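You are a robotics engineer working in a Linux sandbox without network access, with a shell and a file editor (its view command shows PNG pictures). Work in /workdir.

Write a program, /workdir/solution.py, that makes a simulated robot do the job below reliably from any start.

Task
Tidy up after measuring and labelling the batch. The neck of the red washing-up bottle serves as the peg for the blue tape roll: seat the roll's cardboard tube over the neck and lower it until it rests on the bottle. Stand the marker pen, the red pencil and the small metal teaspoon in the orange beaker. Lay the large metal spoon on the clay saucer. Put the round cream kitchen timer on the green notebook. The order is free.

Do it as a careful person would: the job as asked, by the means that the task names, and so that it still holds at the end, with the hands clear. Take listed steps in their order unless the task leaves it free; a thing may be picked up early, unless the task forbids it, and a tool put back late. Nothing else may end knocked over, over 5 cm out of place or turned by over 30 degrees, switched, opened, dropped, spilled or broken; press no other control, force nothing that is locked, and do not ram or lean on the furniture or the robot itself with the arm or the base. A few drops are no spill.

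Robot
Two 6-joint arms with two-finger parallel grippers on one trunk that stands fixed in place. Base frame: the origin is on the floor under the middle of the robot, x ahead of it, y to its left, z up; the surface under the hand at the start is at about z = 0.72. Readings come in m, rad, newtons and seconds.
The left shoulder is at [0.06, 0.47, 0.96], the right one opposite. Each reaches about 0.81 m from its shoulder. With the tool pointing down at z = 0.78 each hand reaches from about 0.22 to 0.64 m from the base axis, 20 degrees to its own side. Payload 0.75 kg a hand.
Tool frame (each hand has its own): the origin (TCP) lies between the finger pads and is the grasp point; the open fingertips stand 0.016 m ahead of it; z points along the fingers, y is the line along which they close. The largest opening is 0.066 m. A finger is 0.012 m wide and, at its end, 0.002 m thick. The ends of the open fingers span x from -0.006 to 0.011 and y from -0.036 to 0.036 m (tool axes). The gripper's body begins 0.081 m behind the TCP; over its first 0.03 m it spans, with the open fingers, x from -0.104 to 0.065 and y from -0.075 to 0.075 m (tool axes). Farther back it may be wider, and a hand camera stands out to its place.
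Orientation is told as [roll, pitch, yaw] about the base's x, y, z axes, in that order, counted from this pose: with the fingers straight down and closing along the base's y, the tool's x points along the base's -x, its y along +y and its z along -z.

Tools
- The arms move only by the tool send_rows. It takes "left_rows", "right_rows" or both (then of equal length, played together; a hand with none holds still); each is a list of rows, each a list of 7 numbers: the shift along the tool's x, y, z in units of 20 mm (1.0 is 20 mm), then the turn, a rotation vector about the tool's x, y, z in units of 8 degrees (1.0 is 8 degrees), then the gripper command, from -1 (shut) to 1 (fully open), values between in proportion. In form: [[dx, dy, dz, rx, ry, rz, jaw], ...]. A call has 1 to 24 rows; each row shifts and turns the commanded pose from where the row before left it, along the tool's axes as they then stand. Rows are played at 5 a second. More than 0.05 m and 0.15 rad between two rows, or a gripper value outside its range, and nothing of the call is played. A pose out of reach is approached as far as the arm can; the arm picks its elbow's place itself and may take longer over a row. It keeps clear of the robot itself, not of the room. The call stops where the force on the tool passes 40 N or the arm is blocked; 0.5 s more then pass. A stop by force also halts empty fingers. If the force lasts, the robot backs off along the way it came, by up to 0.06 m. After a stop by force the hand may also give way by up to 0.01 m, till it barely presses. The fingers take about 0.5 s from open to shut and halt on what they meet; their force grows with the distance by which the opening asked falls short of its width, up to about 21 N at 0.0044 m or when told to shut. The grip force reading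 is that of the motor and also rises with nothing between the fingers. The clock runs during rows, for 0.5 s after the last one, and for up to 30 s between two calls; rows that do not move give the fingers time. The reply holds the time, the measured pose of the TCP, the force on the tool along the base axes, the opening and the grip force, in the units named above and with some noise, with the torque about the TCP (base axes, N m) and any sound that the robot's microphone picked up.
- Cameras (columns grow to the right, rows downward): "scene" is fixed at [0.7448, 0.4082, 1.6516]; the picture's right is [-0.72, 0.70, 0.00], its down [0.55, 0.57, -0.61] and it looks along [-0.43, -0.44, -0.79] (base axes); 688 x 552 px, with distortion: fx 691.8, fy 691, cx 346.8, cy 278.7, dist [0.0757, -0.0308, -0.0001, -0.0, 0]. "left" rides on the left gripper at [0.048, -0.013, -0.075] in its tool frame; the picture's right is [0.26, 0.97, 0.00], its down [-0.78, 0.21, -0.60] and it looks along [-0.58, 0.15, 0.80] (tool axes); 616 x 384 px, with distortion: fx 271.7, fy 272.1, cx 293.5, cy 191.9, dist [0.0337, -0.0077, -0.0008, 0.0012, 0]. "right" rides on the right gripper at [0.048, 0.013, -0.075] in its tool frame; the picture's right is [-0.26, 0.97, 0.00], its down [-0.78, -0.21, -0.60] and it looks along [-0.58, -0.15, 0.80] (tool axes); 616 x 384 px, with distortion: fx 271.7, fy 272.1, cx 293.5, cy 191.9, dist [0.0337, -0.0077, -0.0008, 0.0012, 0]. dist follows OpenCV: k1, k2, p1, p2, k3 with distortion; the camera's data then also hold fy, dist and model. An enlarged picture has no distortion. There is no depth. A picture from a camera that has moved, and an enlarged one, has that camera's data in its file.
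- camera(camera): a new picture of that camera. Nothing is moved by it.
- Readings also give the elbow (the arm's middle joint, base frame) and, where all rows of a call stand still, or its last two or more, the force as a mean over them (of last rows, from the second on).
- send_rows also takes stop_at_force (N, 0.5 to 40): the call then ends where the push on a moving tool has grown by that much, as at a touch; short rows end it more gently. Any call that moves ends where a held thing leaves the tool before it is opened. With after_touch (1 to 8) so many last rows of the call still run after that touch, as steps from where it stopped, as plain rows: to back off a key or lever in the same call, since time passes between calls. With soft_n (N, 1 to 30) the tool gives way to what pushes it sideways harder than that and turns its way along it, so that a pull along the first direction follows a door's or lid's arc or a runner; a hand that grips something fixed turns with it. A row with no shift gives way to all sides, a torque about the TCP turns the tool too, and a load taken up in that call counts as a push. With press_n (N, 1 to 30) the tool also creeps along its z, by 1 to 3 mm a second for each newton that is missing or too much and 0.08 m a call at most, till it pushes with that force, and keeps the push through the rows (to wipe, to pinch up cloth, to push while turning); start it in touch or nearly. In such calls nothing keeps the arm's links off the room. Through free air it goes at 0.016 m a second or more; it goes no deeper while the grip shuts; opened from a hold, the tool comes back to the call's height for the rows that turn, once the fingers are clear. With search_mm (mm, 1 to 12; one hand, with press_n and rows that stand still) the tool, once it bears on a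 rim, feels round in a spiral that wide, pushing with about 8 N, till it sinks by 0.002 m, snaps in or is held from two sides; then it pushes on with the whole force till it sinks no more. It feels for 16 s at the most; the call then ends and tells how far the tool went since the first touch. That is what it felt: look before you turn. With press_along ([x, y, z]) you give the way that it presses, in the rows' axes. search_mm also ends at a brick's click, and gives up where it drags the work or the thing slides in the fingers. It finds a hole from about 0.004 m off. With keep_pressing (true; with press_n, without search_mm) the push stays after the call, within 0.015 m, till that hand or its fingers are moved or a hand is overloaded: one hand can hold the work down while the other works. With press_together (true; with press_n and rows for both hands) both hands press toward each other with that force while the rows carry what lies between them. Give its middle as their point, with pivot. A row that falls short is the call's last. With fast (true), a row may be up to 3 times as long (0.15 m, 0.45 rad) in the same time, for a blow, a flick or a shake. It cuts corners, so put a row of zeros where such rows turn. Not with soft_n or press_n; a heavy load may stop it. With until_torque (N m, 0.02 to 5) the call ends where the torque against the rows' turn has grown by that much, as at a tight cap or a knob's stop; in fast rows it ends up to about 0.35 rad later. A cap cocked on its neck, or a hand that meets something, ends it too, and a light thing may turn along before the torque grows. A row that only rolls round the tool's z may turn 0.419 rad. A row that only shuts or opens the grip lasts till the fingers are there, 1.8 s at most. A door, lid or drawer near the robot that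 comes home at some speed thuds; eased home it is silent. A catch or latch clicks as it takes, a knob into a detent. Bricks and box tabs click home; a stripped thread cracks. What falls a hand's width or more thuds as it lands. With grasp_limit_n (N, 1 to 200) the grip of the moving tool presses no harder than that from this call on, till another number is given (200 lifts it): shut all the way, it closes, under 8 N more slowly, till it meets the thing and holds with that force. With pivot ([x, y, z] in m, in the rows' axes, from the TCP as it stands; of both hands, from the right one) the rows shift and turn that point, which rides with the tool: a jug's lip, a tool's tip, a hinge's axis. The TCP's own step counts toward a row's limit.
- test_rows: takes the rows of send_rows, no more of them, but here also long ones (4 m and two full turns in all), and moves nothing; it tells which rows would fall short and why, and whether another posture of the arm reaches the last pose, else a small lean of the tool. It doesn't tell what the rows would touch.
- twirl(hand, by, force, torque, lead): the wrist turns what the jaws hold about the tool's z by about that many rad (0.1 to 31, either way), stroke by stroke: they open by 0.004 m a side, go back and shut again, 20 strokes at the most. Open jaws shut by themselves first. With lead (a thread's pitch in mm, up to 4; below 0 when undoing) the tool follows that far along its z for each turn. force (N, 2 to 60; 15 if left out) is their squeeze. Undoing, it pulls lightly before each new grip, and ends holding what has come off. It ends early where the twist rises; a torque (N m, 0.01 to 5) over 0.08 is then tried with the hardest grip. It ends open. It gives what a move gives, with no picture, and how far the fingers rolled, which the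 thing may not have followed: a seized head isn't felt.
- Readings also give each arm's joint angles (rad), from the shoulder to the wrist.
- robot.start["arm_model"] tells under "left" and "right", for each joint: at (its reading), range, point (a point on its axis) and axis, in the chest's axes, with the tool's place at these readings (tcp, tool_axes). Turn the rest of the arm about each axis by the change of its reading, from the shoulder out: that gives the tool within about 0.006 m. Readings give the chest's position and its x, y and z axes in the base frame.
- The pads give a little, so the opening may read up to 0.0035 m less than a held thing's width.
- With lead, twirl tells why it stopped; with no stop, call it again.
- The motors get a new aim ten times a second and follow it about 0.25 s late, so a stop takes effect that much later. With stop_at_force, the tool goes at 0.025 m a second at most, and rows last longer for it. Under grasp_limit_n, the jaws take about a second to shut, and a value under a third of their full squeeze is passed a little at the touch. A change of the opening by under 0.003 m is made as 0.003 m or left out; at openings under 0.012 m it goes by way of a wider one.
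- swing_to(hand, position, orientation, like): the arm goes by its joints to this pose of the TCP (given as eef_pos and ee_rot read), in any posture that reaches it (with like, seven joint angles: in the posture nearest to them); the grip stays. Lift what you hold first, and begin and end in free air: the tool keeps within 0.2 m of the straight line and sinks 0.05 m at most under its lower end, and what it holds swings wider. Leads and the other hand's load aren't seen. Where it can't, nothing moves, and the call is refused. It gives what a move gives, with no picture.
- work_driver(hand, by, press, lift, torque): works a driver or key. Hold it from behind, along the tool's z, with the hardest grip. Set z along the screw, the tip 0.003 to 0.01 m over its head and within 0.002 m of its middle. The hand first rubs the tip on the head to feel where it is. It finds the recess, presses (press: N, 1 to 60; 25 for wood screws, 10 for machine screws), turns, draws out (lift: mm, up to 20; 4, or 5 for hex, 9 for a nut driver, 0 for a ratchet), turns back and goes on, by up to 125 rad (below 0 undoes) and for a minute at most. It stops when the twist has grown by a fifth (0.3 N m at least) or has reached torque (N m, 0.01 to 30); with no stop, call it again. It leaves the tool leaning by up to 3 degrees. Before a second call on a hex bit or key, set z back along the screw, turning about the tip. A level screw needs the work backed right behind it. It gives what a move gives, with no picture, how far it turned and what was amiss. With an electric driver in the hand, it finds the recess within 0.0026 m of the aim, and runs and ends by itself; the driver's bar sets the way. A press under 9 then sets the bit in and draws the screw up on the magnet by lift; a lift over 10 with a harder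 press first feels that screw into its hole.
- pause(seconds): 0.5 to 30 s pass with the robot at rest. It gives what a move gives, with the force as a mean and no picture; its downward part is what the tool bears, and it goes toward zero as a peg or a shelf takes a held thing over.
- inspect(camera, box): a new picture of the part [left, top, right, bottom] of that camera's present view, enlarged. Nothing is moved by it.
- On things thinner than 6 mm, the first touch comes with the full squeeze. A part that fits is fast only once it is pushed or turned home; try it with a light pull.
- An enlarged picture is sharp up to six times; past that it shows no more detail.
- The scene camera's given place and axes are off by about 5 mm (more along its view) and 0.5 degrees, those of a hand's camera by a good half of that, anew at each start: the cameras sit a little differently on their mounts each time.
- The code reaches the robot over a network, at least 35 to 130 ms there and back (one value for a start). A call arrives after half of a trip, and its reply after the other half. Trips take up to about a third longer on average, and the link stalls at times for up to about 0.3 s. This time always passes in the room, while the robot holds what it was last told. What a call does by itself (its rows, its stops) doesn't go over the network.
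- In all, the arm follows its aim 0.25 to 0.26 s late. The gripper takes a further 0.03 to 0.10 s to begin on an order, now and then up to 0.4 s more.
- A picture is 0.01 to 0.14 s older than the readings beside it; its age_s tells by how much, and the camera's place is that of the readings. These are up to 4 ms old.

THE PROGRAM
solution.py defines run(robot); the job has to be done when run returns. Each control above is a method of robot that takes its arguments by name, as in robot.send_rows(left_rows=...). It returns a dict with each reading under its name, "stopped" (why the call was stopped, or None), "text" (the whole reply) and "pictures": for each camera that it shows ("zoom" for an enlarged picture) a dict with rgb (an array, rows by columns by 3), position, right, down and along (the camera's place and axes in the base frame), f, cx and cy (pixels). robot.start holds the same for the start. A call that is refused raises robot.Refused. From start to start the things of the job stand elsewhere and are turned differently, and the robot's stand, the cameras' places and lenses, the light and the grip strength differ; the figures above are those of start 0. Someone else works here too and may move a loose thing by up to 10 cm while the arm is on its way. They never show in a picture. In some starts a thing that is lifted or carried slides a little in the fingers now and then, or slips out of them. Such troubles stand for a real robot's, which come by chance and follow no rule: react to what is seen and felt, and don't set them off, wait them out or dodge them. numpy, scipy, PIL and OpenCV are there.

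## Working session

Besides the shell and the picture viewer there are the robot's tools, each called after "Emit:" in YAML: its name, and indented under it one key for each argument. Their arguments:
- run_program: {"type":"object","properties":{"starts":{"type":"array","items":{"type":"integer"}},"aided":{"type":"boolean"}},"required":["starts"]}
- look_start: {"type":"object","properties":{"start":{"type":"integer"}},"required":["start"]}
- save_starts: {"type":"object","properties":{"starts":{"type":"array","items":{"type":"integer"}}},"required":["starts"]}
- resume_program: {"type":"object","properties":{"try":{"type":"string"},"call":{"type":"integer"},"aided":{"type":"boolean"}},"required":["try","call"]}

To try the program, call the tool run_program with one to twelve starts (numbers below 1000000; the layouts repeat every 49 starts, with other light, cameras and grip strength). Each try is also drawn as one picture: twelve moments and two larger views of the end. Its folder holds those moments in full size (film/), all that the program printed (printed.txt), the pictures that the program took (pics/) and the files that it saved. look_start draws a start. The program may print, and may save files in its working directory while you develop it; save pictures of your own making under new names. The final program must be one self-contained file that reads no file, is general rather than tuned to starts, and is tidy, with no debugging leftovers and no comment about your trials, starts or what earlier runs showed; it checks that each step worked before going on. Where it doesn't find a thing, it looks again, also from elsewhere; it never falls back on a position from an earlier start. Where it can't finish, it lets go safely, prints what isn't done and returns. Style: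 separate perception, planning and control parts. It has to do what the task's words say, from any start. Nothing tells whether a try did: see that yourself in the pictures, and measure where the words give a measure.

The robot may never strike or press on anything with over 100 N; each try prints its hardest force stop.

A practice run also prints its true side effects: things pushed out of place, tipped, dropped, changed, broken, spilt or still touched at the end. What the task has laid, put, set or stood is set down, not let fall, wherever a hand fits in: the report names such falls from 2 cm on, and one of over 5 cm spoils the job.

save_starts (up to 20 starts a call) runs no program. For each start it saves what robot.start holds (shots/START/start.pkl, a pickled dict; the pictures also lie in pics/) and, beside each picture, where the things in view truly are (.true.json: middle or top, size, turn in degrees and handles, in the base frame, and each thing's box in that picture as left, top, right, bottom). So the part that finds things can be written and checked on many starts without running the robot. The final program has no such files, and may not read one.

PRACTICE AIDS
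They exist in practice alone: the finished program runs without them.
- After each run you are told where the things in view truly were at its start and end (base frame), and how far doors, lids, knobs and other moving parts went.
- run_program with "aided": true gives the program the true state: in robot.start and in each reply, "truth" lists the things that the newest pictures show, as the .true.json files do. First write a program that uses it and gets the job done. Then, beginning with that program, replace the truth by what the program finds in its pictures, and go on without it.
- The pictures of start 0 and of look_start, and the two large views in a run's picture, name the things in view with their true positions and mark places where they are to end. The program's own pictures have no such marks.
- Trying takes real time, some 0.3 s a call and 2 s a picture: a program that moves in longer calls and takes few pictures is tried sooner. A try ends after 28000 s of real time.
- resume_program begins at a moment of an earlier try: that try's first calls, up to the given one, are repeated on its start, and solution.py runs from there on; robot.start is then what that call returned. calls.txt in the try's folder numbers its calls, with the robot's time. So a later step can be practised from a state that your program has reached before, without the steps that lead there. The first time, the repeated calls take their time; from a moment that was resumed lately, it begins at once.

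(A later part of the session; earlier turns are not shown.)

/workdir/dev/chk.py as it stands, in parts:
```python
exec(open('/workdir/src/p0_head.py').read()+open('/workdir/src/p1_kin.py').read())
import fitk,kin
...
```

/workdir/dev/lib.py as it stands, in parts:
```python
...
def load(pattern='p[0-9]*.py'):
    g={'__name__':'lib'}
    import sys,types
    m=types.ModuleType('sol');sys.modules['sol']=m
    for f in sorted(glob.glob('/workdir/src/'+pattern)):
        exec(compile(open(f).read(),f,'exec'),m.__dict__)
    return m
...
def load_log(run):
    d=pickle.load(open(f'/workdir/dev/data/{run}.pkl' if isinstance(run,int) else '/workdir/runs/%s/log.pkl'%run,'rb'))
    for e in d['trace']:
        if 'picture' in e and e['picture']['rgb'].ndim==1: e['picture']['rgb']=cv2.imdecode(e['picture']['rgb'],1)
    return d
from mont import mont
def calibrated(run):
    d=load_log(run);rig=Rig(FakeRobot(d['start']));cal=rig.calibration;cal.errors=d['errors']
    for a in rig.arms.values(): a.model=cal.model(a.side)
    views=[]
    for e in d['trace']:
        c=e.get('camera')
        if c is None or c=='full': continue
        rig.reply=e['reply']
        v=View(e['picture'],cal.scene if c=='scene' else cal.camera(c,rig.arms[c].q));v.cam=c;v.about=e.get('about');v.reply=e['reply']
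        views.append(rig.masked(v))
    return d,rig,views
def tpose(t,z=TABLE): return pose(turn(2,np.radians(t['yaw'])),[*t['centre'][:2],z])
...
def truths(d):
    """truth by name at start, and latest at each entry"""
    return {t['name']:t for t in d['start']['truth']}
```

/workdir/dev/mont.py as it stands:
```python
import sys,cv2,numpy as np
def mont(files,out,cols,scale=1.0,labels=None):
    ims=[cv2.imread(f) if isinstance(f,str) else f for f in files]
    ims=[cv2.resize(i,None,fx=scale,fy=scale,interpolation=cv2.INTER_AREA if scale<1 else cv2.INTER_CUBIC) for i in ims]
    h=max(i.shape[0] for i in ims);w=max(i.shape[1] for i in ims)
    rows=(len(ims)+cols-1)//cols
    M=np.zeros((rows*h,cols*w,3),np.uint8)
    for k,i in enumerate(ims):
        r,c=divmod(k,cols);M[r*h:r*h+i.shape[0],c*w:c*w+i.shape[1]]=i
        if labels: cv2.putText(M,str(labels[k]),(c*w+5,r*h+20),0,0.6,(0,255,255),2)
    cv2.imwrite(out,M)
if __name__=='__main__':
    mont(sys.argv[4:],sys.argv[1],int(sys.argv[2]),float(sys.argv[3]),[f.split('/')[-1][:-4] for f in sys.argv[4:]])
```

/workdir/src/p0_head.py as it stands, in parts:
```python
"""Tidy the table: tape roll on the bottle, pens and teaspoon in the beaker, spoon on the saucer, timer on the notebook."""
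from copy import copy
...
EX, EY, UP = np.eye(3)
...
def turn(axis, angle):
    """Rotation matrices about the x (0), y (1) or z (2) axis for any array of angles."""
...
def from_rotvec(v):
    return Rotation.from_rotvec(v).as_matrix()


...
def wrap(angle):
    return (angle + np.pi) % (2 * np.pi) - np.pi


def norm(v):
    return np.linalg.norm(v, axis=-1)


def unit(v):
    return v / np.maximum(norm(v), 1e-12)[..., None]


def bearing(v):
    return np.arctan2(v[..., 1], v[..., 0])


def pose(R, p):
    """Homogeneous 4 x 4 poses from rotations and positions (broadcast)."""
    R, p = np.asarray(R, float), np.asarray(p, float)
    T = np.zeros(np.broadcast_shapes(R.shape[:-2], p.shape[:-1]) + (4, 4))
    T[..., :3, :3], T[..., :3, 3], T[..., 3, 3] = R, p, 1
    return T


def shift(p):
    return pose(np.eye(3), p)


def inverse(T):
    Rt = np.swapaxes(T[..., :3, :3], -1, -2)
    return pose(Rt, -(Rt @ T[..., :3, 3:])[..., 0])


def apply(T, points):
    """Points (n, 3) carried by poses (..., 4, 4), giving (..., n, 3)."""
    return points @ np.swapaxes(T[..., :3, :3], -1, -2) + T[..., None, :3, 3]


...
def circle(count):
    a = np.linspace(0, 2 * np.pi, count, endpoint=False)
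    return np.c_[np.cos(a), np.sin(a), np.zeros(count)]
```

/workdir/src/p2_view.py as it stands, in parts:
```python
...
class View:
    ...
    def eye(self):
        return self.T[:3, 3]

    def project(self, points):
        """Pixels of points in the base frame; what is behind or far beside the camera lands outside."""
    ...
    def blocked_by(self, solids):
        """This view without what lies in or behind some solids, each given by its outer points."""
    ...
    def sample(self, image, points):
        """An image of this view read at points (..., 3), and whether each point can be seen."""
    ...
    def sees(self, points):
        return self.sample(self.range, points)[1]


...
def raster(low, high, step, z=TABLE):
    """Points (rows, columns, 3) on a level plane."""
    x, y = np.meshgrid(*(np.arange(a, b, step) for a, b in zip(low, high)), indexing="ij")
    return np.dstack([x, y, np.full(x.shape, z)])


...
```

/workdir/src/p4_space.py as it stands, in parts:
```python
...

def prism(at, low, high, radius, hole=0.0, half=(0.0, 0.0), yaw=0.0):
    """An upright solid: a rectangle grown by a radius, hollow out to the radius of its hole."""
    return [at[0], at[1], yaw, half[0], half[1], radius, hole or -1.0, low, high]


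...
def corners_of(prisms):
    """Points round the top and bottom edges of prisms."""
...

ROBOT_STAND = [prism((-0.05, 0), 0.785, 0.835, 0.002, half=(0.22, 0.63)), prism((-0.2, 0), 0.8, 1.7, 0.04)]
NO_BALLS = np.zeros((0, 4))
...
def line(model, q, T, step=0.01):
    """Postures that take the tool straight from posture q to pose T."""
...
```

View /workdir/dev/m.png

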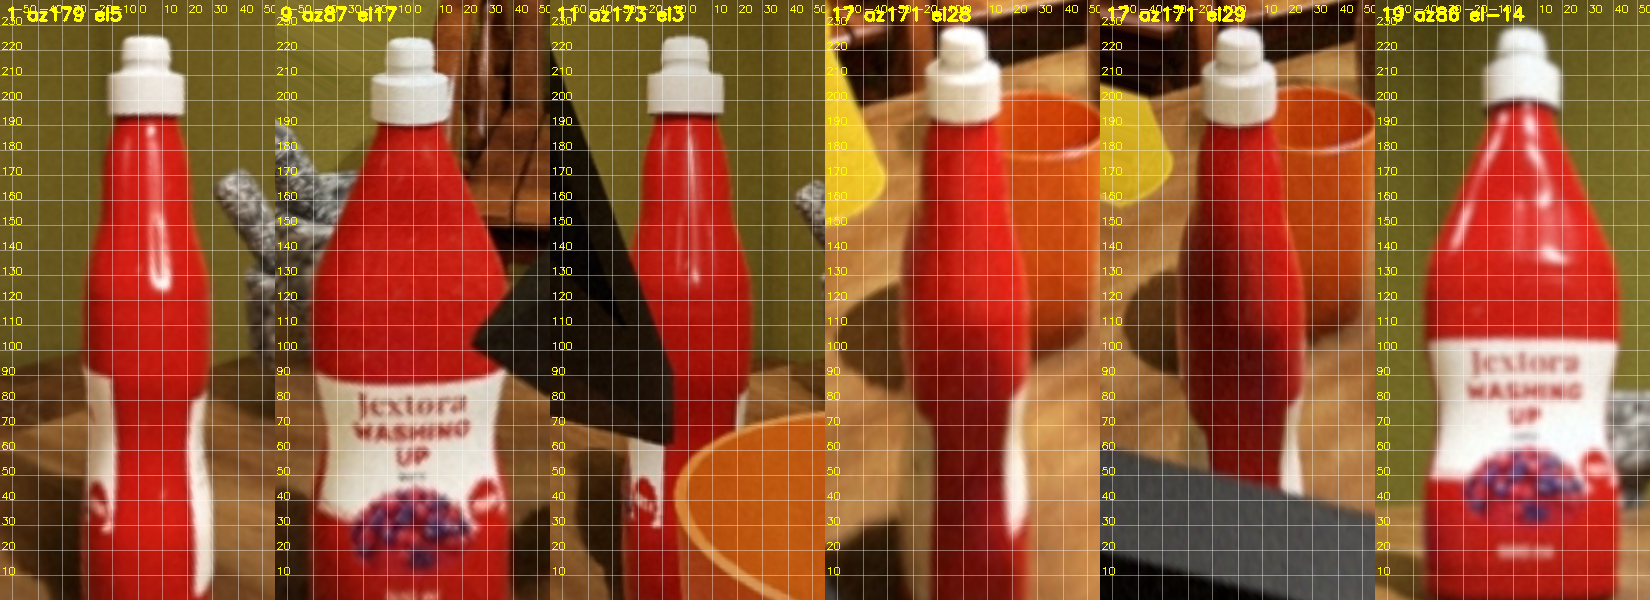

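```bash
cd /workdir && cat > src/p3_find.py <<'EOF'


# ======================================================================================
# Perception: what the things look like
# ======================================================================================

# Weights on the logarithms of red, green and blue; about 1.5 more on the thing than beside it.
BLUE, GREEN = np.array([-1.5, 0, 1.5]), np.array([-2.5, 2.5, 0])
RED, ORANGE, CLAY = np.array([2.0, -2.0, 0]), np.array([2.0, -0.7, -1.3]), np.array([5.0, -5.0, 0])
PALE, DARK = np.array([-1.0, 0, 3.0]), np.array([-2.0, 0, 0])
Z_TO_X = turn(1, np.pi / 2)


def edges(at, tangent, colour, front=0.0, back=0.0, radii=0.0, slack=0.0):
    """Edge elements (n, 7, 3). Each shows while its front faces the eye and its back does not."""
    return np.stack(np.broadcast_arrays(at, tangent, colour, front, back, radii, slack), 1).astype(np.float32)


def border(at, face, outward, colour, crease=False, slack=0.0):
    """The border of a face: a marking on it, or a crease that shows only against what lies behind."""
    return edges(at, np.cross(face, outward), colour, face, outward * crease, slack=slack)


def rim(z, radius, colour, count=24, crease=False, slack=0.0):
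    """A circle on an upward face."""
    return border(circle(count) * radius + UP * z, UP, circle(count), colour, crease, slack)


def band(z, radius, colour, toward, count=16, crease=False):
    """A circle round an upright wall, where the colour ends toward the top (1) or the bottom (-1)."""
    return border(circle(count) * radius + UP * z, circle(count), UP * toward, colour, crease)


def flanks(z, radius, colour, depth=None, slack=0.0):
    """Both sides of an upright body, which may be less deep than wide."""
    z, radius, depth = np.broadcast_arrays(z, radius, radius if depth is None else depth)
    return np.vstack([edges(UP * z[:, None], UP * way, colour, radii=np.c_[radius, depth, 0 * z], slack=slack) for way in (1, -1)])


def laid(elements, height):
    """Edges of an upright body after it is laid along the x axis at a height."""
    elements = elements.copy()
    for row in (0, 1, 3, 4, 5):
        elements[:, row] = elements[:, row] @ Z_TO_X.T
    elements[:, 0, 2] += height
    return elements


def spot(at, radius, colour):
    """A patch of colour, told from a ring round it."""
    return edges(np.tile(at, (8, 1)), np.cross(UP, circle(8)), colour, slack=radius, radii=1e-6)


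def stack(z, radius):
    """Balls along an upright axis."""
    z, radius = np.broadcast_arrays(z, radius)
    return np.c_[0 * z, 0 * z, z, radius]


@dataclass(eq=False)
class Shape:
    """A thing in its own frame: origin on the table under its middle, x along its length."""

    outline: np.ndarray     # all its edges
    core: np.ndarray        # a few edges that look alike at every turn about the hub
    solids: list            # prisms that hold it
    hub: float = 0.0
    turns: float = 0.0      # the angle after which it looks the same again; 0 if it is round
    balls: np.ndarray = None


def spoon_shape(scale):
    x, z, half = np.array([[-88, -75, -60, -40, -20, 0, 15, 28],
                           [2, 1.5, 3, 6, 10, 13.5, 16, 16.5],
                           [5.5, 5.7, 5.3, 4.6, 3.8, 3, 2.7, 2.9]]) * 0.001 * scale
    along = np.linspace(x[0], x[-1], 16)
    spine = np.c_[along, 0 * along, np.interp(along, x, z)]
    radii = np.c_[0 * along, np.interp(along, x, half), 0 * along + 0.001]
    ring, size = circle(24)[np.r_[:11, 14:24]], np.array([0.0298, 0.0195, 0]) * scale
    bowl = np.array([0.0647, 0, 0.012]) * scale
    outline = [edges(spine, EX * way, DARK, radii=radii) for way in (1, -1)]
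    outline += [edges(bowl + ring * size, np.cross(UP, unit(ring * size[[1, 0, 2]])), DARK, UP),
                edges([[-0.0945 * scale, y, 0.002] for y in (-0.002, 0, 0.002)], -EY, DARK, UP)]
    balls = np.vstack([np.c_[spine, radii[:, 1]], np.c_[bowl + ring[::2] * (size - 0.005), [0.005] * 11],
                       np.r_[bowl - UP * 0.006 * scale, 0.006 * scale]])
    solids = [prism((-0.03 * scale, 0), 0, 0.017 * scale, 0.006 * scale, half=(0.06 * scale, 0)),
              prism(bowl, 0, 0.014 * scale, 0.02 * scale, half=(0.01 * scale, 0))]
    return Shape(np.vstack(outline), rim(bowl[2], 0.023 * scale, DARK, 12, slack=0.012 * scale) + np.eye(7)[:, :1] * EX * bowl[0],
                 solids, bowl[0], 2 * np.pi, balls)


def stick_shape(half_length, radius, outline, hub, colour):
    along = np.linspace(radius - half_length, half_length - radius, 20)
    balls = np.c_[along, 0 * along, 0 * along + radius, 0 * along + radius]
    return Shape(laid(np.vstack(outline), radius), spot([hub, 0, radius], radius + 0.008, colour),
                 [prism((0, 0), 0, 2 * radius, radius, half=(half_length - radius, 0))], hub, 2 * np.pi, balls)


def marker_shape():
    ends = [part for z, way in ((-0.0675, -1), (0.0675, 1)) for part in (
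        band(z, 0.008, DARK, way, 8, crease=True), border(circle(8) * 0.008 + UP * z, UP * way, circle(8), DARK, crease=True))]
    return stick_shape(0.0675, 0.009, [
        flanks(np.linspace(-0.055, 0.014, 10), 0.0087, PALE), flanks(np.r_[-0.064, np.linspace(0.022, 0.062, 7)], 0.0093, DARK),
        band(0.0185, 0.009, DARK, -1, 12), band(-0.06, 0.009, DARK, 1, 12), *ends], 0.043, DARK)


def pencil_shape():
    return stick_shape(0.086, 0.00375, [
        flanks(np.linspace(-0.06, 0.069, 16), 0.00375, RED), band(-0.064, 0.0035, RED, -1, 8), band(0.073, 0.0035, RED, 1, 8),
        flanks(np.linspace(-0.084, -0.078, 3), 0.0035, PALE)], 0.0, RED)


def bottle_shape():
    z = np.array([10, 25, 105, 115, 125, 135, 145, 160, 175, 188]) * 0.001
    wide = np.array([39, 39, 39, 39, 39, 37, 34, 27, 20, 15]) * 0.001
    deep = np.array([25, 25, 25, 25, 25, 23, 21, 18.5, 16.5, 14]) * 0.001
    outline = [flanks(z, wide, RED, deep, slack=0.003), flanks([0.197, 0.2, 0.204, 0.208], 0.015, PALE), band(0.195, 0.015, PALE, -1),
               rim(0.21, 0.015, PALE, 16, crease=True), rim(0.224, 0.008, PALE, 8, crease=True)]
    solids = [prism((0, 0), 0, 0.135, 0.025, half=(0.014, 0)), prism((0, 0), 0, 0.16, 0.022, half=(0.011, 0)),
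              prism((0, 0), 0, 0.18, 0.018, half=(0.006, 0)), prism((0, 0), 0, 0.21, 0.016), prism((0, 0), 0, 0.225, 0.01)]
    core = [flanks(z[2:], (wide + deep)[2:] / 2, RED, slack=0.012), flanks([0.2, 0.207], 0.015, PALE, slack=0.008)]
    return Shape(np.vstack(outline), np.vstack(core), solids, turns=np.pi)


def notebook_shape():
    half, along = np.array([0.0775, 0.105, 0]), np.linspace(-0.9, 0.9, 12)[:, None]
    sides = [border((out + along * np.cross(UP, out)) * half + UP * 0.013, UP, out, GREEN) for out in (EX, EY, -EX, -EY)]
    return Shape(np.vstack(sides), rim(0.013, 0.1, GREEN, slack=0.033), [prism((0, 0), 0, 0.013, 0.001, half=half)], turns=np.pi)


def round_shape(outline, solids, balls=None):
    outline = np.vstack(outline)
    return Shape(outline, outline[::2], solids, balls=balls)


def all_shapes():
    """The things, in the order in which they are looked for: large and plain ones first."""
    wall = np.linspace(0.01, 0.105, 10)
    return {
        "bottle": bottle_shape(),
        "vinegar": round_shape(
            [band(0.178, 0.093, BLUE, -1, 48), band(0.247, 0.093, BLUE, 1, 48), rim(0.39, 0.026, PALE, crease=True),
             flanks([0.365, 0.375, 0.385], 0.026, PALE)],
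            [prism((0, 0), 0, 0.33, 0.096), prism((0, 0), 0, 0.36, 0.07), prism((0, 0), 0, 0.39, 0.03)]),
        "basin": round_shape([rim(0.105, 0.16, BLUE, 64, slack=0.006)], [prism((0, 0), 0, 0.11, 0.165), prism((0, 0), 0, 0.15, 0.12)]),
        "beaker": round_shape(
            [rim(0.115, 0.044, ORANGE, 32, crease=True), flanks(wall, 0.0355 + 0.074 * wall, ORANGE),
             band(0, 0.0355, ORANGE, -1, crease=True), rim(0.115, 0.0415, DARK, 24)],
            [prism((0, 0), 0, 0.06, 0.04, hole=0.033), prism((0, 0), 0.06, 0.115, 0.044, hole=0.039)]),
        "timer": round_shape(
            [rim(0.057, 0.029, PALE, crease=True), flanks([0.037, 0.042, 0.047, 0.052], 0.031, PALE),
             flanks([0.008, 0.016, 0.024, 0.03], 0.03, PALE), band(0.001, 0.029, PALE, -1, crease=True)],
            [prism((0, 0), 0, 0.06, 0.031)], np.vstack([np.c_[circle(8) * 0.016 + UP * z, [0.015] * 8] for z in (0.015, 0.045)])),
        "tape": round_shape(
            [rim(0.025, 0.056, BLUE, 32, crease=True), rim(0.025, 0.041, -BLUE, 32), flanks([0.006, 0.019], 0.056, BLUE),
             band(0, 0.056, BLUE, -1, 32, crease=True)],
            [prism((0, 0), 0, 0.025, 0.056, hole=0.038)], np.vstack([np.c_[circle(24) * 0.047 + UP * z, [0.009] * 24] for z in (0.007, 0.018)])),
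        "saucer": round_shape([rim(0.026, 0.075, CLAY, 48), rim(0.006, 0.06, PALE, 24)], [prism((0, 0), 0, 0.028, 0.075, hole=0.062)]),
        "notebook": notebook_shape(),
        "marker": marker_shape(),
        "pencil": pencil_shape(),
        "spoon": spoon_shape(1.0),
        "teaspoon": spoon_shape(0.741)}


# ======================================================================================
# Perception: finding things
# ======================================================================================

CHANCE_FIT = 0.3


def contrasts(view, elements, poses, gap):
    """For each pose and edge, how clearly (-1 to 1) the view shows that edge, and whether it could."""
    at, tangent, colour, front, back, radii, slack = np.moveaxis(elements, 1, 0)
    poses = np.float32(poses)
    sight = np.float32(apply(inverse(poses), view.eye[None])) - at
    across = np.cross(tangent, sight)
    distance = np.sqrt(np.einsum("kni,kni->kn", across, across))[..., None] + np.float32(1e-6)
    across /= distance
    radius = np.sqrt(np.einsum("kni,ni->kn", across ** 2, radii ** 2))[..., None]
    shows = (np.einsum("kni,ni->kn", sight, front) >= 0) & (np.einsum("kni,ni->kn", sight, back) <= 0)
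    shows &= (distance > 1.3 * radius)[..., 0]
    radius /= np.sqrt(np.maximum(1 - (radius / distance) ** 2, 0.4))
    gap = np.maximum(np.maximum(slack[:, :1], gap), distance * np.float32(1.2 / view.focal[0]))
    inner = np.where(radius > 0, np.maximum(radius - gap, 0), -gap)
    tones, seen = view.sample(view.tones, apply(poses, np.stack([at + across * inner, at + across * (radius + gap)])))
    return np.tanh(np.einsum("kni,ni->kn", tones[0] - tones[1], colour)), shows & seen[0] & seen[1]


def evidence(views, elements, poses, gap):
    """How much better than by chance the views show the edges at each pose, and how much of them they could show."""
    total, shown = np.zeros((2, len(poses)))
    for view, first in product(views, range(0, len(poses), 2000)):
        part = slice(first, first + 2000)
        clear, seen = contrasts(view, elements, poses[part], gap)
        total[part] += ((clear - CHANCE_FIT) * seen).mean(1)
        shown[part] += seen.mean(1)
    return total, shown


@dataclass
class Sighting:
    T: np.ndarray
    evidence: float
    shown: float

    @property
    def fit(self):
        """Mean clearness of the edges that could be seen."""
        return self.evidence / max(self.shown, 0.25) + CHANCE_FIT


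def polish(shape, views, T, moves, size=0.003):
    """Climb to the best fitting pose. Moves (n, 6) are the ways in which it may change, scaled to about 1 m."""
    steps = np.array([np.zeros(len(moves)), *np.eye(len(moves)), *-np.eye(len(moves)),
                      *np.random.default_rng(0).normal(0, 0.8, (8 * len(moves), len(moves)))]) @ moves
    for scale in size * 0.5 ** np.arange(int(np.log2(size / 0.0003)) + 1):
        for _ in range(6):
            poses = T @ pose(from_rotvec(steps[:, :3] * scale), steps[:, 3:] * scale)
            total, shown = evidence(views, shape.outline, poses, max(scale, 0.0012))
            best = total.argmax()
            T = poses[best]
            if best == 0:
                break
    return Sighting(T, total[best], shown[best])


def table_moves(shape):
    return np.array([[0, 0, 0, 1, 0, 0], [0, 0, 0, 0, 1, 0], [0, 0, 14, 0, 0, 0]], float)[:3 if shape.turns else 2]


def best_of(values, count):
    return np.argsort(-values)[:count]


def guesses(shape, view, spots, count=5):
    """Distinct poses that fit one view best, with the thing's hub on one of the spots."""
    spots = spots[view.sees(spots) | view.sees(spots + UP * shape.solids[-1][-1])]
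    if not len(spots):
        return []
    spots = spots[best_of(evidence([view], shape.core, shift(spots - EX * shape.hub), 0.004)[0], 500)]
    yaws = np.arange(0, shape.turns + 1e-6, 0.06)
    poses = (pose(turn(2, yaws), spots[:, None]) @ shift(-EX * shape.hub)).reshape(-1, 4, 4)
    poses = poses[best_of(evidence([view], shape.outline[::3], poses, 0.004)[0], 3000)]
    poses = poses[best_of(evidence([view], shape.outline, poses, 0.003)[0], 3000)]
    found = []
    while len(poses) and len(found) < count:
        found.append(poses[0])
        ends = apply(poses, np.outer([-0.05, 0.05], EX))
        poses = poses[norm(ends - ends[0]).max(1) > 0.015]
    return found


def search(shape, views, spots, leads=2):
    """Sightings of a thing that stands or lies on a level, best first. The leading views propose, all views judge."""
    starts = [T for view in views[:leads] for T in guesses(shape, view, spots)]
    return sorted((polish(shape, views, T, table_moves(shape)) for T in starts), key=lambda s: -s.evidence)
EOF
python - <<'EOF'
# prism helpers are needed by the shapes: move them to the geometry part
p='/workdir/src/p4_space.py';s=open(p).read()
a=s.index('def prism(');b=s.index('ROBOT_STAND')
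part=s[a:b];open(p,'w').write(s[:a]+s[b:])
p='/workdir/src/p0_head.py';s=open(p).read()
open(p,'w').write(s.rstrip('\n')+'\n\n\n'+part.rstrip('\n')+'''


def placed(prisms, T):
    """Prisms given in a thing's own frame, with the thing at pose T."""
    prisms = np.array(prisms, float)
    centres = apply(T, np.c_[prisms[:, :2], prisms[:, 7:].mean(1)])
    prisms[:, 7:] += (centres[:, 2] - prisms[:, 7:].mean(1))[:, None]
    prisms[:, :2], prisms[:, 2] = centres[:, :2], prisms[:, 2] + bearing(T[:3, 0])
    return prisms.tolist()
''')
EOF
cd dev && cat >> lib.py <<'EOF'
NAMES={'bottle':'washing-up liquid','beaker':'orange beaker','timer':'kitchen timer','tape':'masking tape','saucer':'plant saucer','notebook':'notebook','marker':'marker pen','pencil':'pencil','spoon':'spoon','teaspoon':'teaspoon'}
def draw(v,shape,T,im=None,gap=0.0012):
    """edge elements coloured by their contrast"""
    if im is None: im=np.ascontiguousarray(np.clip(v.rgb[...,::-1],0,255).astype(np.uint8))
    at,tg,col,fr,bk,rad,sl=np.moveaxis(shape.outline,1,0);sight=apply(inverse(T),v.eye[None])-at;n=unit(np.cross(tg,sight));r=norm(n*rad)[:,None]
    c,s=contrasts(v,shape.outline,T[None],gap)
    for p,ci,si in zip(v.project(apply(T,at+n*r)),c[0],s[0]):
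        if si: cv2.circle(im,tuple((p*16).astype(int).tolist()),20,(0,255,0) if ci>0.5 else (0,255,255) if ci>0.1 else (255,0,255),-1,cv2.LINE_AA,4)
    return im
def crop(v,im,T,half=0.11,z=0.02,out=300):
    c=T[:3,3]+UP*z;p=v.project(c[None])[0];h=half*v.focal[0]/norm(c-v.eye);s=out/2/h
    return cv2.warpAffine(im,np.array([[s,0,out/2-p[0]*s],[0,s,out/2-p[1]*s]]),(out,out),flags=cv2.INTER_CUBIC if s>1 else cv2.INTER_AREA)
EOF
cat > t15.py <<'EOF'
from lib import *
import sys,time
SH=all_shapes();spots=raster((0.17,-0.75),(0.85,0.5),0.004).reshape(-1,3);R={}
for k in map(int,sys.argv[2:]):
    d,rig,views=calibrated(k);tr=truths(d);v=views[0];solids=[];line=[];t0=time.time()
    for name,sh in SH.items():
        ss=search(sh,[v.blocked_by(solids)],spots);s=ss[0]
        other=[x for x in ss if norm(x.T[:2,3]-s.T[:2,3])>0.05]
        if name in NAMES:
            T=tpose(tr[NAMES[name]]);e=norm(s.T[:2,3]-T[:2,3])*1000;a=np.degrees(wrap((bearing(s.T[:3,0])-bearing(T[:3,0]))*2*np.pi/sh.turns))*sh.turns/2/np.pi if sh.turns else 0
            bad=e>15 or abs(a)>12
            line.append('%s %d/%d'%(name[:3],s.fit*100,other[0].fit*100 if other else 0)+(' !!%d,%d'%(e,a) if bad else ''))
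        else: line.append('%s %d/%d(%d,%d,%.1f)'%(name[:3],s.fit*100,other[0].fit*100 if other else 0,s.T[0,3]*100,s.T[1,3]*100,s.shown))
        R[k,name]=s
        if s.fit>0.5: solids.append(corners_of(placed(sh.solids,s.T)))
    print(k,*line,'%.0fs'%(time.time()-t0),flush=True)
pickle.dump({k:(s.T,s.evidence,s.shown) for k,s in R.items()},open(sys.argv[1],'wb'))
EOF
cat > par.sh <<'EOF'
#!/bin/bash
# par.sh script : runs it on starts 0-9 and 10-19 side by side
export OMP_NUM_THREADS=1 OPENBLAS_NUM_THREADS=1
python $1 r1.pkl 0 1 2 3 4 5 6 7 8 9 > o1.txt 2>&1 &
python $1 r2.pkl 10 11 12 13 14 15 16 17 18 19 > o2.txt 2>&1
wait; cat o1.txt o2.txt
EOF
chmod +x par.sh; ./par.sh t15.py
```

```text
0 bot 78/0 !!3,26 vin 53/34(73,-30,0.2) bas 35/28(79,0,0.4) bea 78/27 tim 40/48 !!381,0 tap 86/17 sau 62/18 not 69/0 mar 86/35 pen 78/0 !!15,-179 spo 52/38 tea 52/49 !!417,-101 4s
1 bot 64/0 vin 55/42(73,-21,0.2) bas 39/28(32,-75,0.5) bea 71/23 tim 45/42 !!415,0 tap 81/28 sau 66/25 not 50/12 mar 57/39 pen 47/0 !!8,178 spo 69/53 tea 63/62 !!105,165 5s
2 bot 86/0 vin 52/31(67,-26,0.4) bas 30/0(76,-36,0.0) bea 71/28 tim 50/39 !!368,0 tap 83/27 sau 63/28 not 52/0 mar 87/52 pen 81/0 spo 77/43 tea 44/44 4s
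3 bot 54/0 vin 50/37(72,-31,0.3) bas 39/30(79,29,0.5) bea 69/22 tim 56/40 !!216,0 tap 77/30 sau 59/30 not 32/24 mar 74/45 pen 76/0 spo 59/54 !!290,-71 tea 69/42 !!92,89 5s
4 bot 86/0 !!3,65 vin 51/34(72,-30,0.5) bas 55/27(70,-57,0.5) bea 44/31 tim 84/52 tap 88/20 sau 34/8 not 66/0 mar 83/40 pen 85/0 spo 66/39 tea 71/48 4s
5 bot 67/0 !!5,-85 vin 44/30(72,-20,0.5) bas 35/31(67,-50,0.4) bea 65/26 tim 63/47 tap 89/20 sau 48/14 not 57/0 mar 84/36 pen 88/0 spo 68/54 tea 76/37 5s
6 bot 79/0 vin 48/36(72,-31,0.3) bas 26/27(58,44,0.3) bea 60/35 tim 36/34 !!255,0 tap 86/10 sau 44/14 not 64/0 mar 83/43 pen 82/0 spo 77/33 tea 50/41 5s
7 bot 80/0 !!2,-84 vin 39/38(82,5,0.1) bas 30/20(23,4,0.7) bea 52/25 tim 79/70 tap 83/17 sau 37/11 not 54/0 mar 81/47 pen 86/0 spo 72/36 tea 55/61 4s
8 bot 66/0 !!3,12 vin 46/30(72,-21,0.4) bas 33/22(67,-49,1.0) bea 67/25 tim 47/39 tap 76/18 sau 81/18 not 71/0 mar 64/0 pen 79/0 spo 68/63 !!355,-117 tea 53/53 !!177,-143 5s
9 bot 77/0 vin 58/37(72,-20,0.5) bas 16/22(82,-32,0.3) bea 48/22 tim 82/57 tap 90/8 sau 26/17 not 66/0 mar 87/44 pen 83/0 spo 46/44 tea 63/51 4s
10 bot 79/0 !!5,-29 vin 58/38(73,-30,0.5) bas 37/36(73,11,0.3) bea 28/27 !!317,0 tim 84/42 tap 88/19 sau 18/25 !!219,0 not 82/0 mar 88/32 pen 80/0 spo 52/41 tea 63/40 4s
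11 bot 78/0 !!1,13 vin 64/50(55,45,0.2) bas 74/0(67,-49,0.5) bea 73/25 tim 40/39 tap 28/17 !!146,0 sau 23/17 !!248,0 not 54/0 mar 84/35 pen 80/0 spo 70/42 tea 42/50 !!18,-10 4s
12 bot 79/0 !!5,54 vin 65/32(72,-20,0.2) bas 36/27(17,49,0.3) bea 43/26 tim 77/40 tap 87/18 sau 22/12 !!553,0 not 60/0 mar 79/45 pen 85/0 spo 51/40 tea 55/47 !!581,-45 4s
13 bot 71/0 !!3,-14 vin 44/39(72,-31,0.4) bas 34/26(84,29,0.3) bea 69/20 tim 50/46 !!265,0 tap 75/16 sau 80/12 not 71/0 mar 71/32 pen 82/0 spo 48/44 !!21,0 tea 60/40 !!258,-142 5s
14 bot 57/31 !!4,-22 vin 59/36(78,-26,0.3) bas 50/24(72,-54,0.6) bea 70/27 tim 43/39 tap 75/19 sau 69/13 not 57/0 mar 82/59 pen 83/0 spo 52/42 tea 57/66 5s
15 bot 76/0 !!3,40 vin 44/37(72,-36,0.3) bas 46/27(68,-64,0.5) bea 70/22 tim 43/48 !!352,0 tap 89/17 sau 68/17 not 59/0 mar 84/31 pen 83/0 spo 55/55 !!30,-1 tea 78/0 5s
16 bot 73/0 vin 52/48(77,-25,0.5) bas 54/27(72,-53,0.5) bea 51/22 tim 80/52 tap 85/20 sau 36/23 not 72/0 mar 91/35 pen 75/0 spo 61/41 tea 54/53 !!611,170 5s
17 bot 77/0 vin 68/30(73,-21,0.2) bas 36/35(45,-42,0.4) bea 56/26 tim 62/61 tap 87/20 sau 38/16 not 90/0 mar 90/43 pen 87/0 spo 49/47 !!237,92 tea 84/37 4s
18 bot 58/0 !!1,-32 vin 58/41(72,-35,0.3) bas 66/0(68,-63,0.2) bea 56/25 tim 71/56 tap 85/21 sau 50/23 not 47/32 mar 91/53 pen 71/0 spo 49/38 tea 69/60 !!218,167 5s
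19 bot 86/0 !!4,86 vin 62/39(73,-30,0.5) bas 63/0(69,-57,0.5) bea 45/28 tim 83/38 tap 84/21 sau 25/10 !!234,0 not 81/0 mar 82/43 pen 77/0 spo 42/34 tea 58/44 4s
```

```bash
cd /workdir/dev && cat > t16.py <<'EOF'
from lib import *
R={**pickle.load(open('r1.pkl','rb')),**pickle.load(open('r2.pkl','rb'))};G={}
for k in range(20):
    tr=truths(load_log(k));A=[];B=[]
    for n in ('tape','marker','pencil','notebook','beaker','bottle','saucer'):
        a=tpose(tr[NAMES[n]])[:2,3];b=R[k,n][0][:2,3]
        if norm(a-b)<0.014: A.append(a);B.append(b)
    A=np.array(A);B=np.array(B)
    f=lambda x:(A@turn(2,x[0])[:2,:2].T+x[1:]-B).ravel()*1000
    x=least_squares(f,np.zeros(3),loss='soft_l1').x;G[k]=pose(turn(2,x[0]),[x[1],x[2],0])
    print(k,(x*1000).round(0),norm(f(x).reshape(-1,2)).round(1))
pickle.dump(G,open('gauge.pkl','wb'))
EOF
python t16.py; cat >> lib.py <<'EOF'
def true_pose(k,d,name): return pickle.load(open('/workdir/dev/gauge.pkl','rb'))[k]@tpose(truths(d)[NAMES[name]])
EOF
cat > t17.py <<'EOF'
from lib import *
import sys
SH=all_shapes();ims=[];lab=[]
name=sys.argv[1];half=float(sys.argv[2]);z=float(sys.argv[3])
for k in (map(int,sys.argv[4:]) if sys.argv[4:] else range(20)):
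    d,rig,views=calibrated(k,1);v=views[0];T=true_pose(k,d,name)
    ims.append(crop(v,draw(v,SH[name],T),T,half,z,260));lab.append(k)
mont(ims,'m.png',7,1,lab)
EOF
sed -i 's/^def calibrated(run):/def calibrated(run,count=99):/; s/^    for e in d\[.trace.\]:\n        c=/X/' lib.py && python - <<'EOF'
s=open('lib.py').read()
s=s.replace("        if c is None or c=='full': continue\n","        if c is None or c=='full' or len(views)>=count: continue\n")
open('lib.py','w').write(s)
EOF
python t17.py timer 0.06 0.03
```

```text
0 [ 2.  5. -1.] [0.4 1.2 6.5 1.2 1.5 1.9]
1 [-4.  0. -1.] [1.1 4.  9.2 2.6 0.7 1.5 1.9]
2 [-1. -0.  1.] [0.4 0.7 0.7 4.3 0.3 1.3 0.2]
3 [-1. -3. -0.] [0.1 0.9 0.3 6.2 0.7 1.7 0.4]
4 [ 2. -1. -1.] [0.5 0.5 1.2 1.9 1.2 2.2 2.1]
5 [ 7. -3. -3.] [0.2 1.  0.8 8.6 0.7 2.1 0.5]
6 [-4. -1. -2.] [0.2 1.3 0.6 4.1 0.4 1.1 0.9]
7 [-3.  2. -0.] [0.6 1.  0.8 2.5 1.1 1.1 0.6]
8 [-1. -3.  2.] [0.3 5.2 0.  0.4 0.5 1.  0.2]
9 [ 5. -2. -2.] [0.3 1.1 0.4 1.3 2.  1.9 3.4]
10 [ 0.  1. -3.] [0.9 1.2 0.9 4.  2.6]
11 [2. 0. 1.] [0.9 0.5 4.4 0.6 0.7]
12 [ 9. -2. -5.] [0.9 1.  0.6 1.3 2.4 1.3]
13 [-2. -3.  1.] [0.6 1.9 0.7 4.7 1.2 0.7 0.7]
14 [-6.  1.  0.] [0.4 1.  0.6 2.8 0.9 1.7 0.5]
15 [-4. -0. -1.] [0.4 1.6 0.5 1.  0.8 0.7 1.2]
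16 [ 0. -5. -0.] [0.3 0.9 1.  0.7 0.9 1.9 2. ]
17 [-4.  4. -2.] [1.3 0.6 1.7 4.9 0.9 1.2 0.8]
18 [ 0.  0. -1.] [0.  1.1 1.1 6.8 0.8 1.3 0.5]
19 [-3.  2. -1.] [0.7 0.4 0.3 1.8 0.9 1.3]
```

View /workdir/dev/m.png

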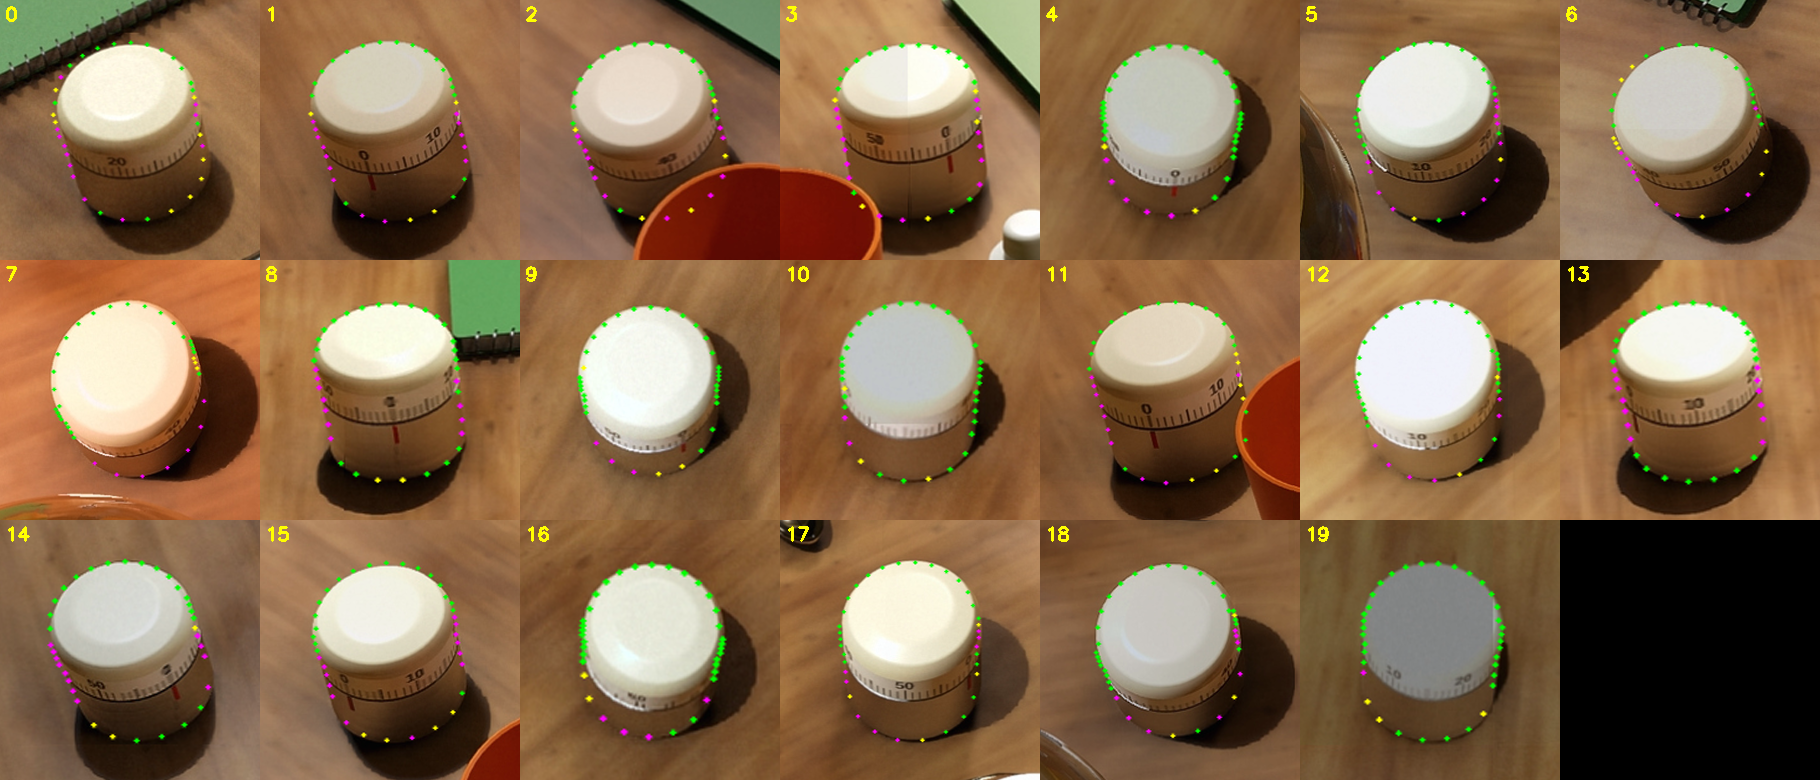

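```bash
cd /workdir/dev && cat > t17.py <<'EOF'
from lib import *
import sys
SH=all_shapes();ims=[];lab=[];C={}
SZ=dict(timer=(0.06,0.03),saucer=(0.095,0.01),beaker=(0.09,0.06),notebook=(0.14,0),bottle=(0.12,0.12),spoon=(0.11,0),teaspoon=(0.085,0),marker=(0.08,0),pencil=(0.1,0),tape=(0.07,0.01))
for a in sys.argv[1:]:
    name,ks=a.split(':')
    for k in map(int,ks.split(',')):
        if k not in C: C[k]=calibrated(k,1)
        d,rig,views=C[k];v=views[0];T=true_pose(k,d,name)
        ims.append(crop(v,draw(v,SH[name],T),T,*SZ[name],300));lab.append(k)
mont(ims,'m.png',6,1,lab)
EOF
python t17.py saucer:4,9,10,11,12,19 beaker:4,9,10,12,19,13 notebook:1,3,5,18,7,11 bottle:3,4,5,7,12,18 spoon:0,8,9,13,15,17 teaspoon:0,2,8,11,12,16
```

```text
(no output)
```

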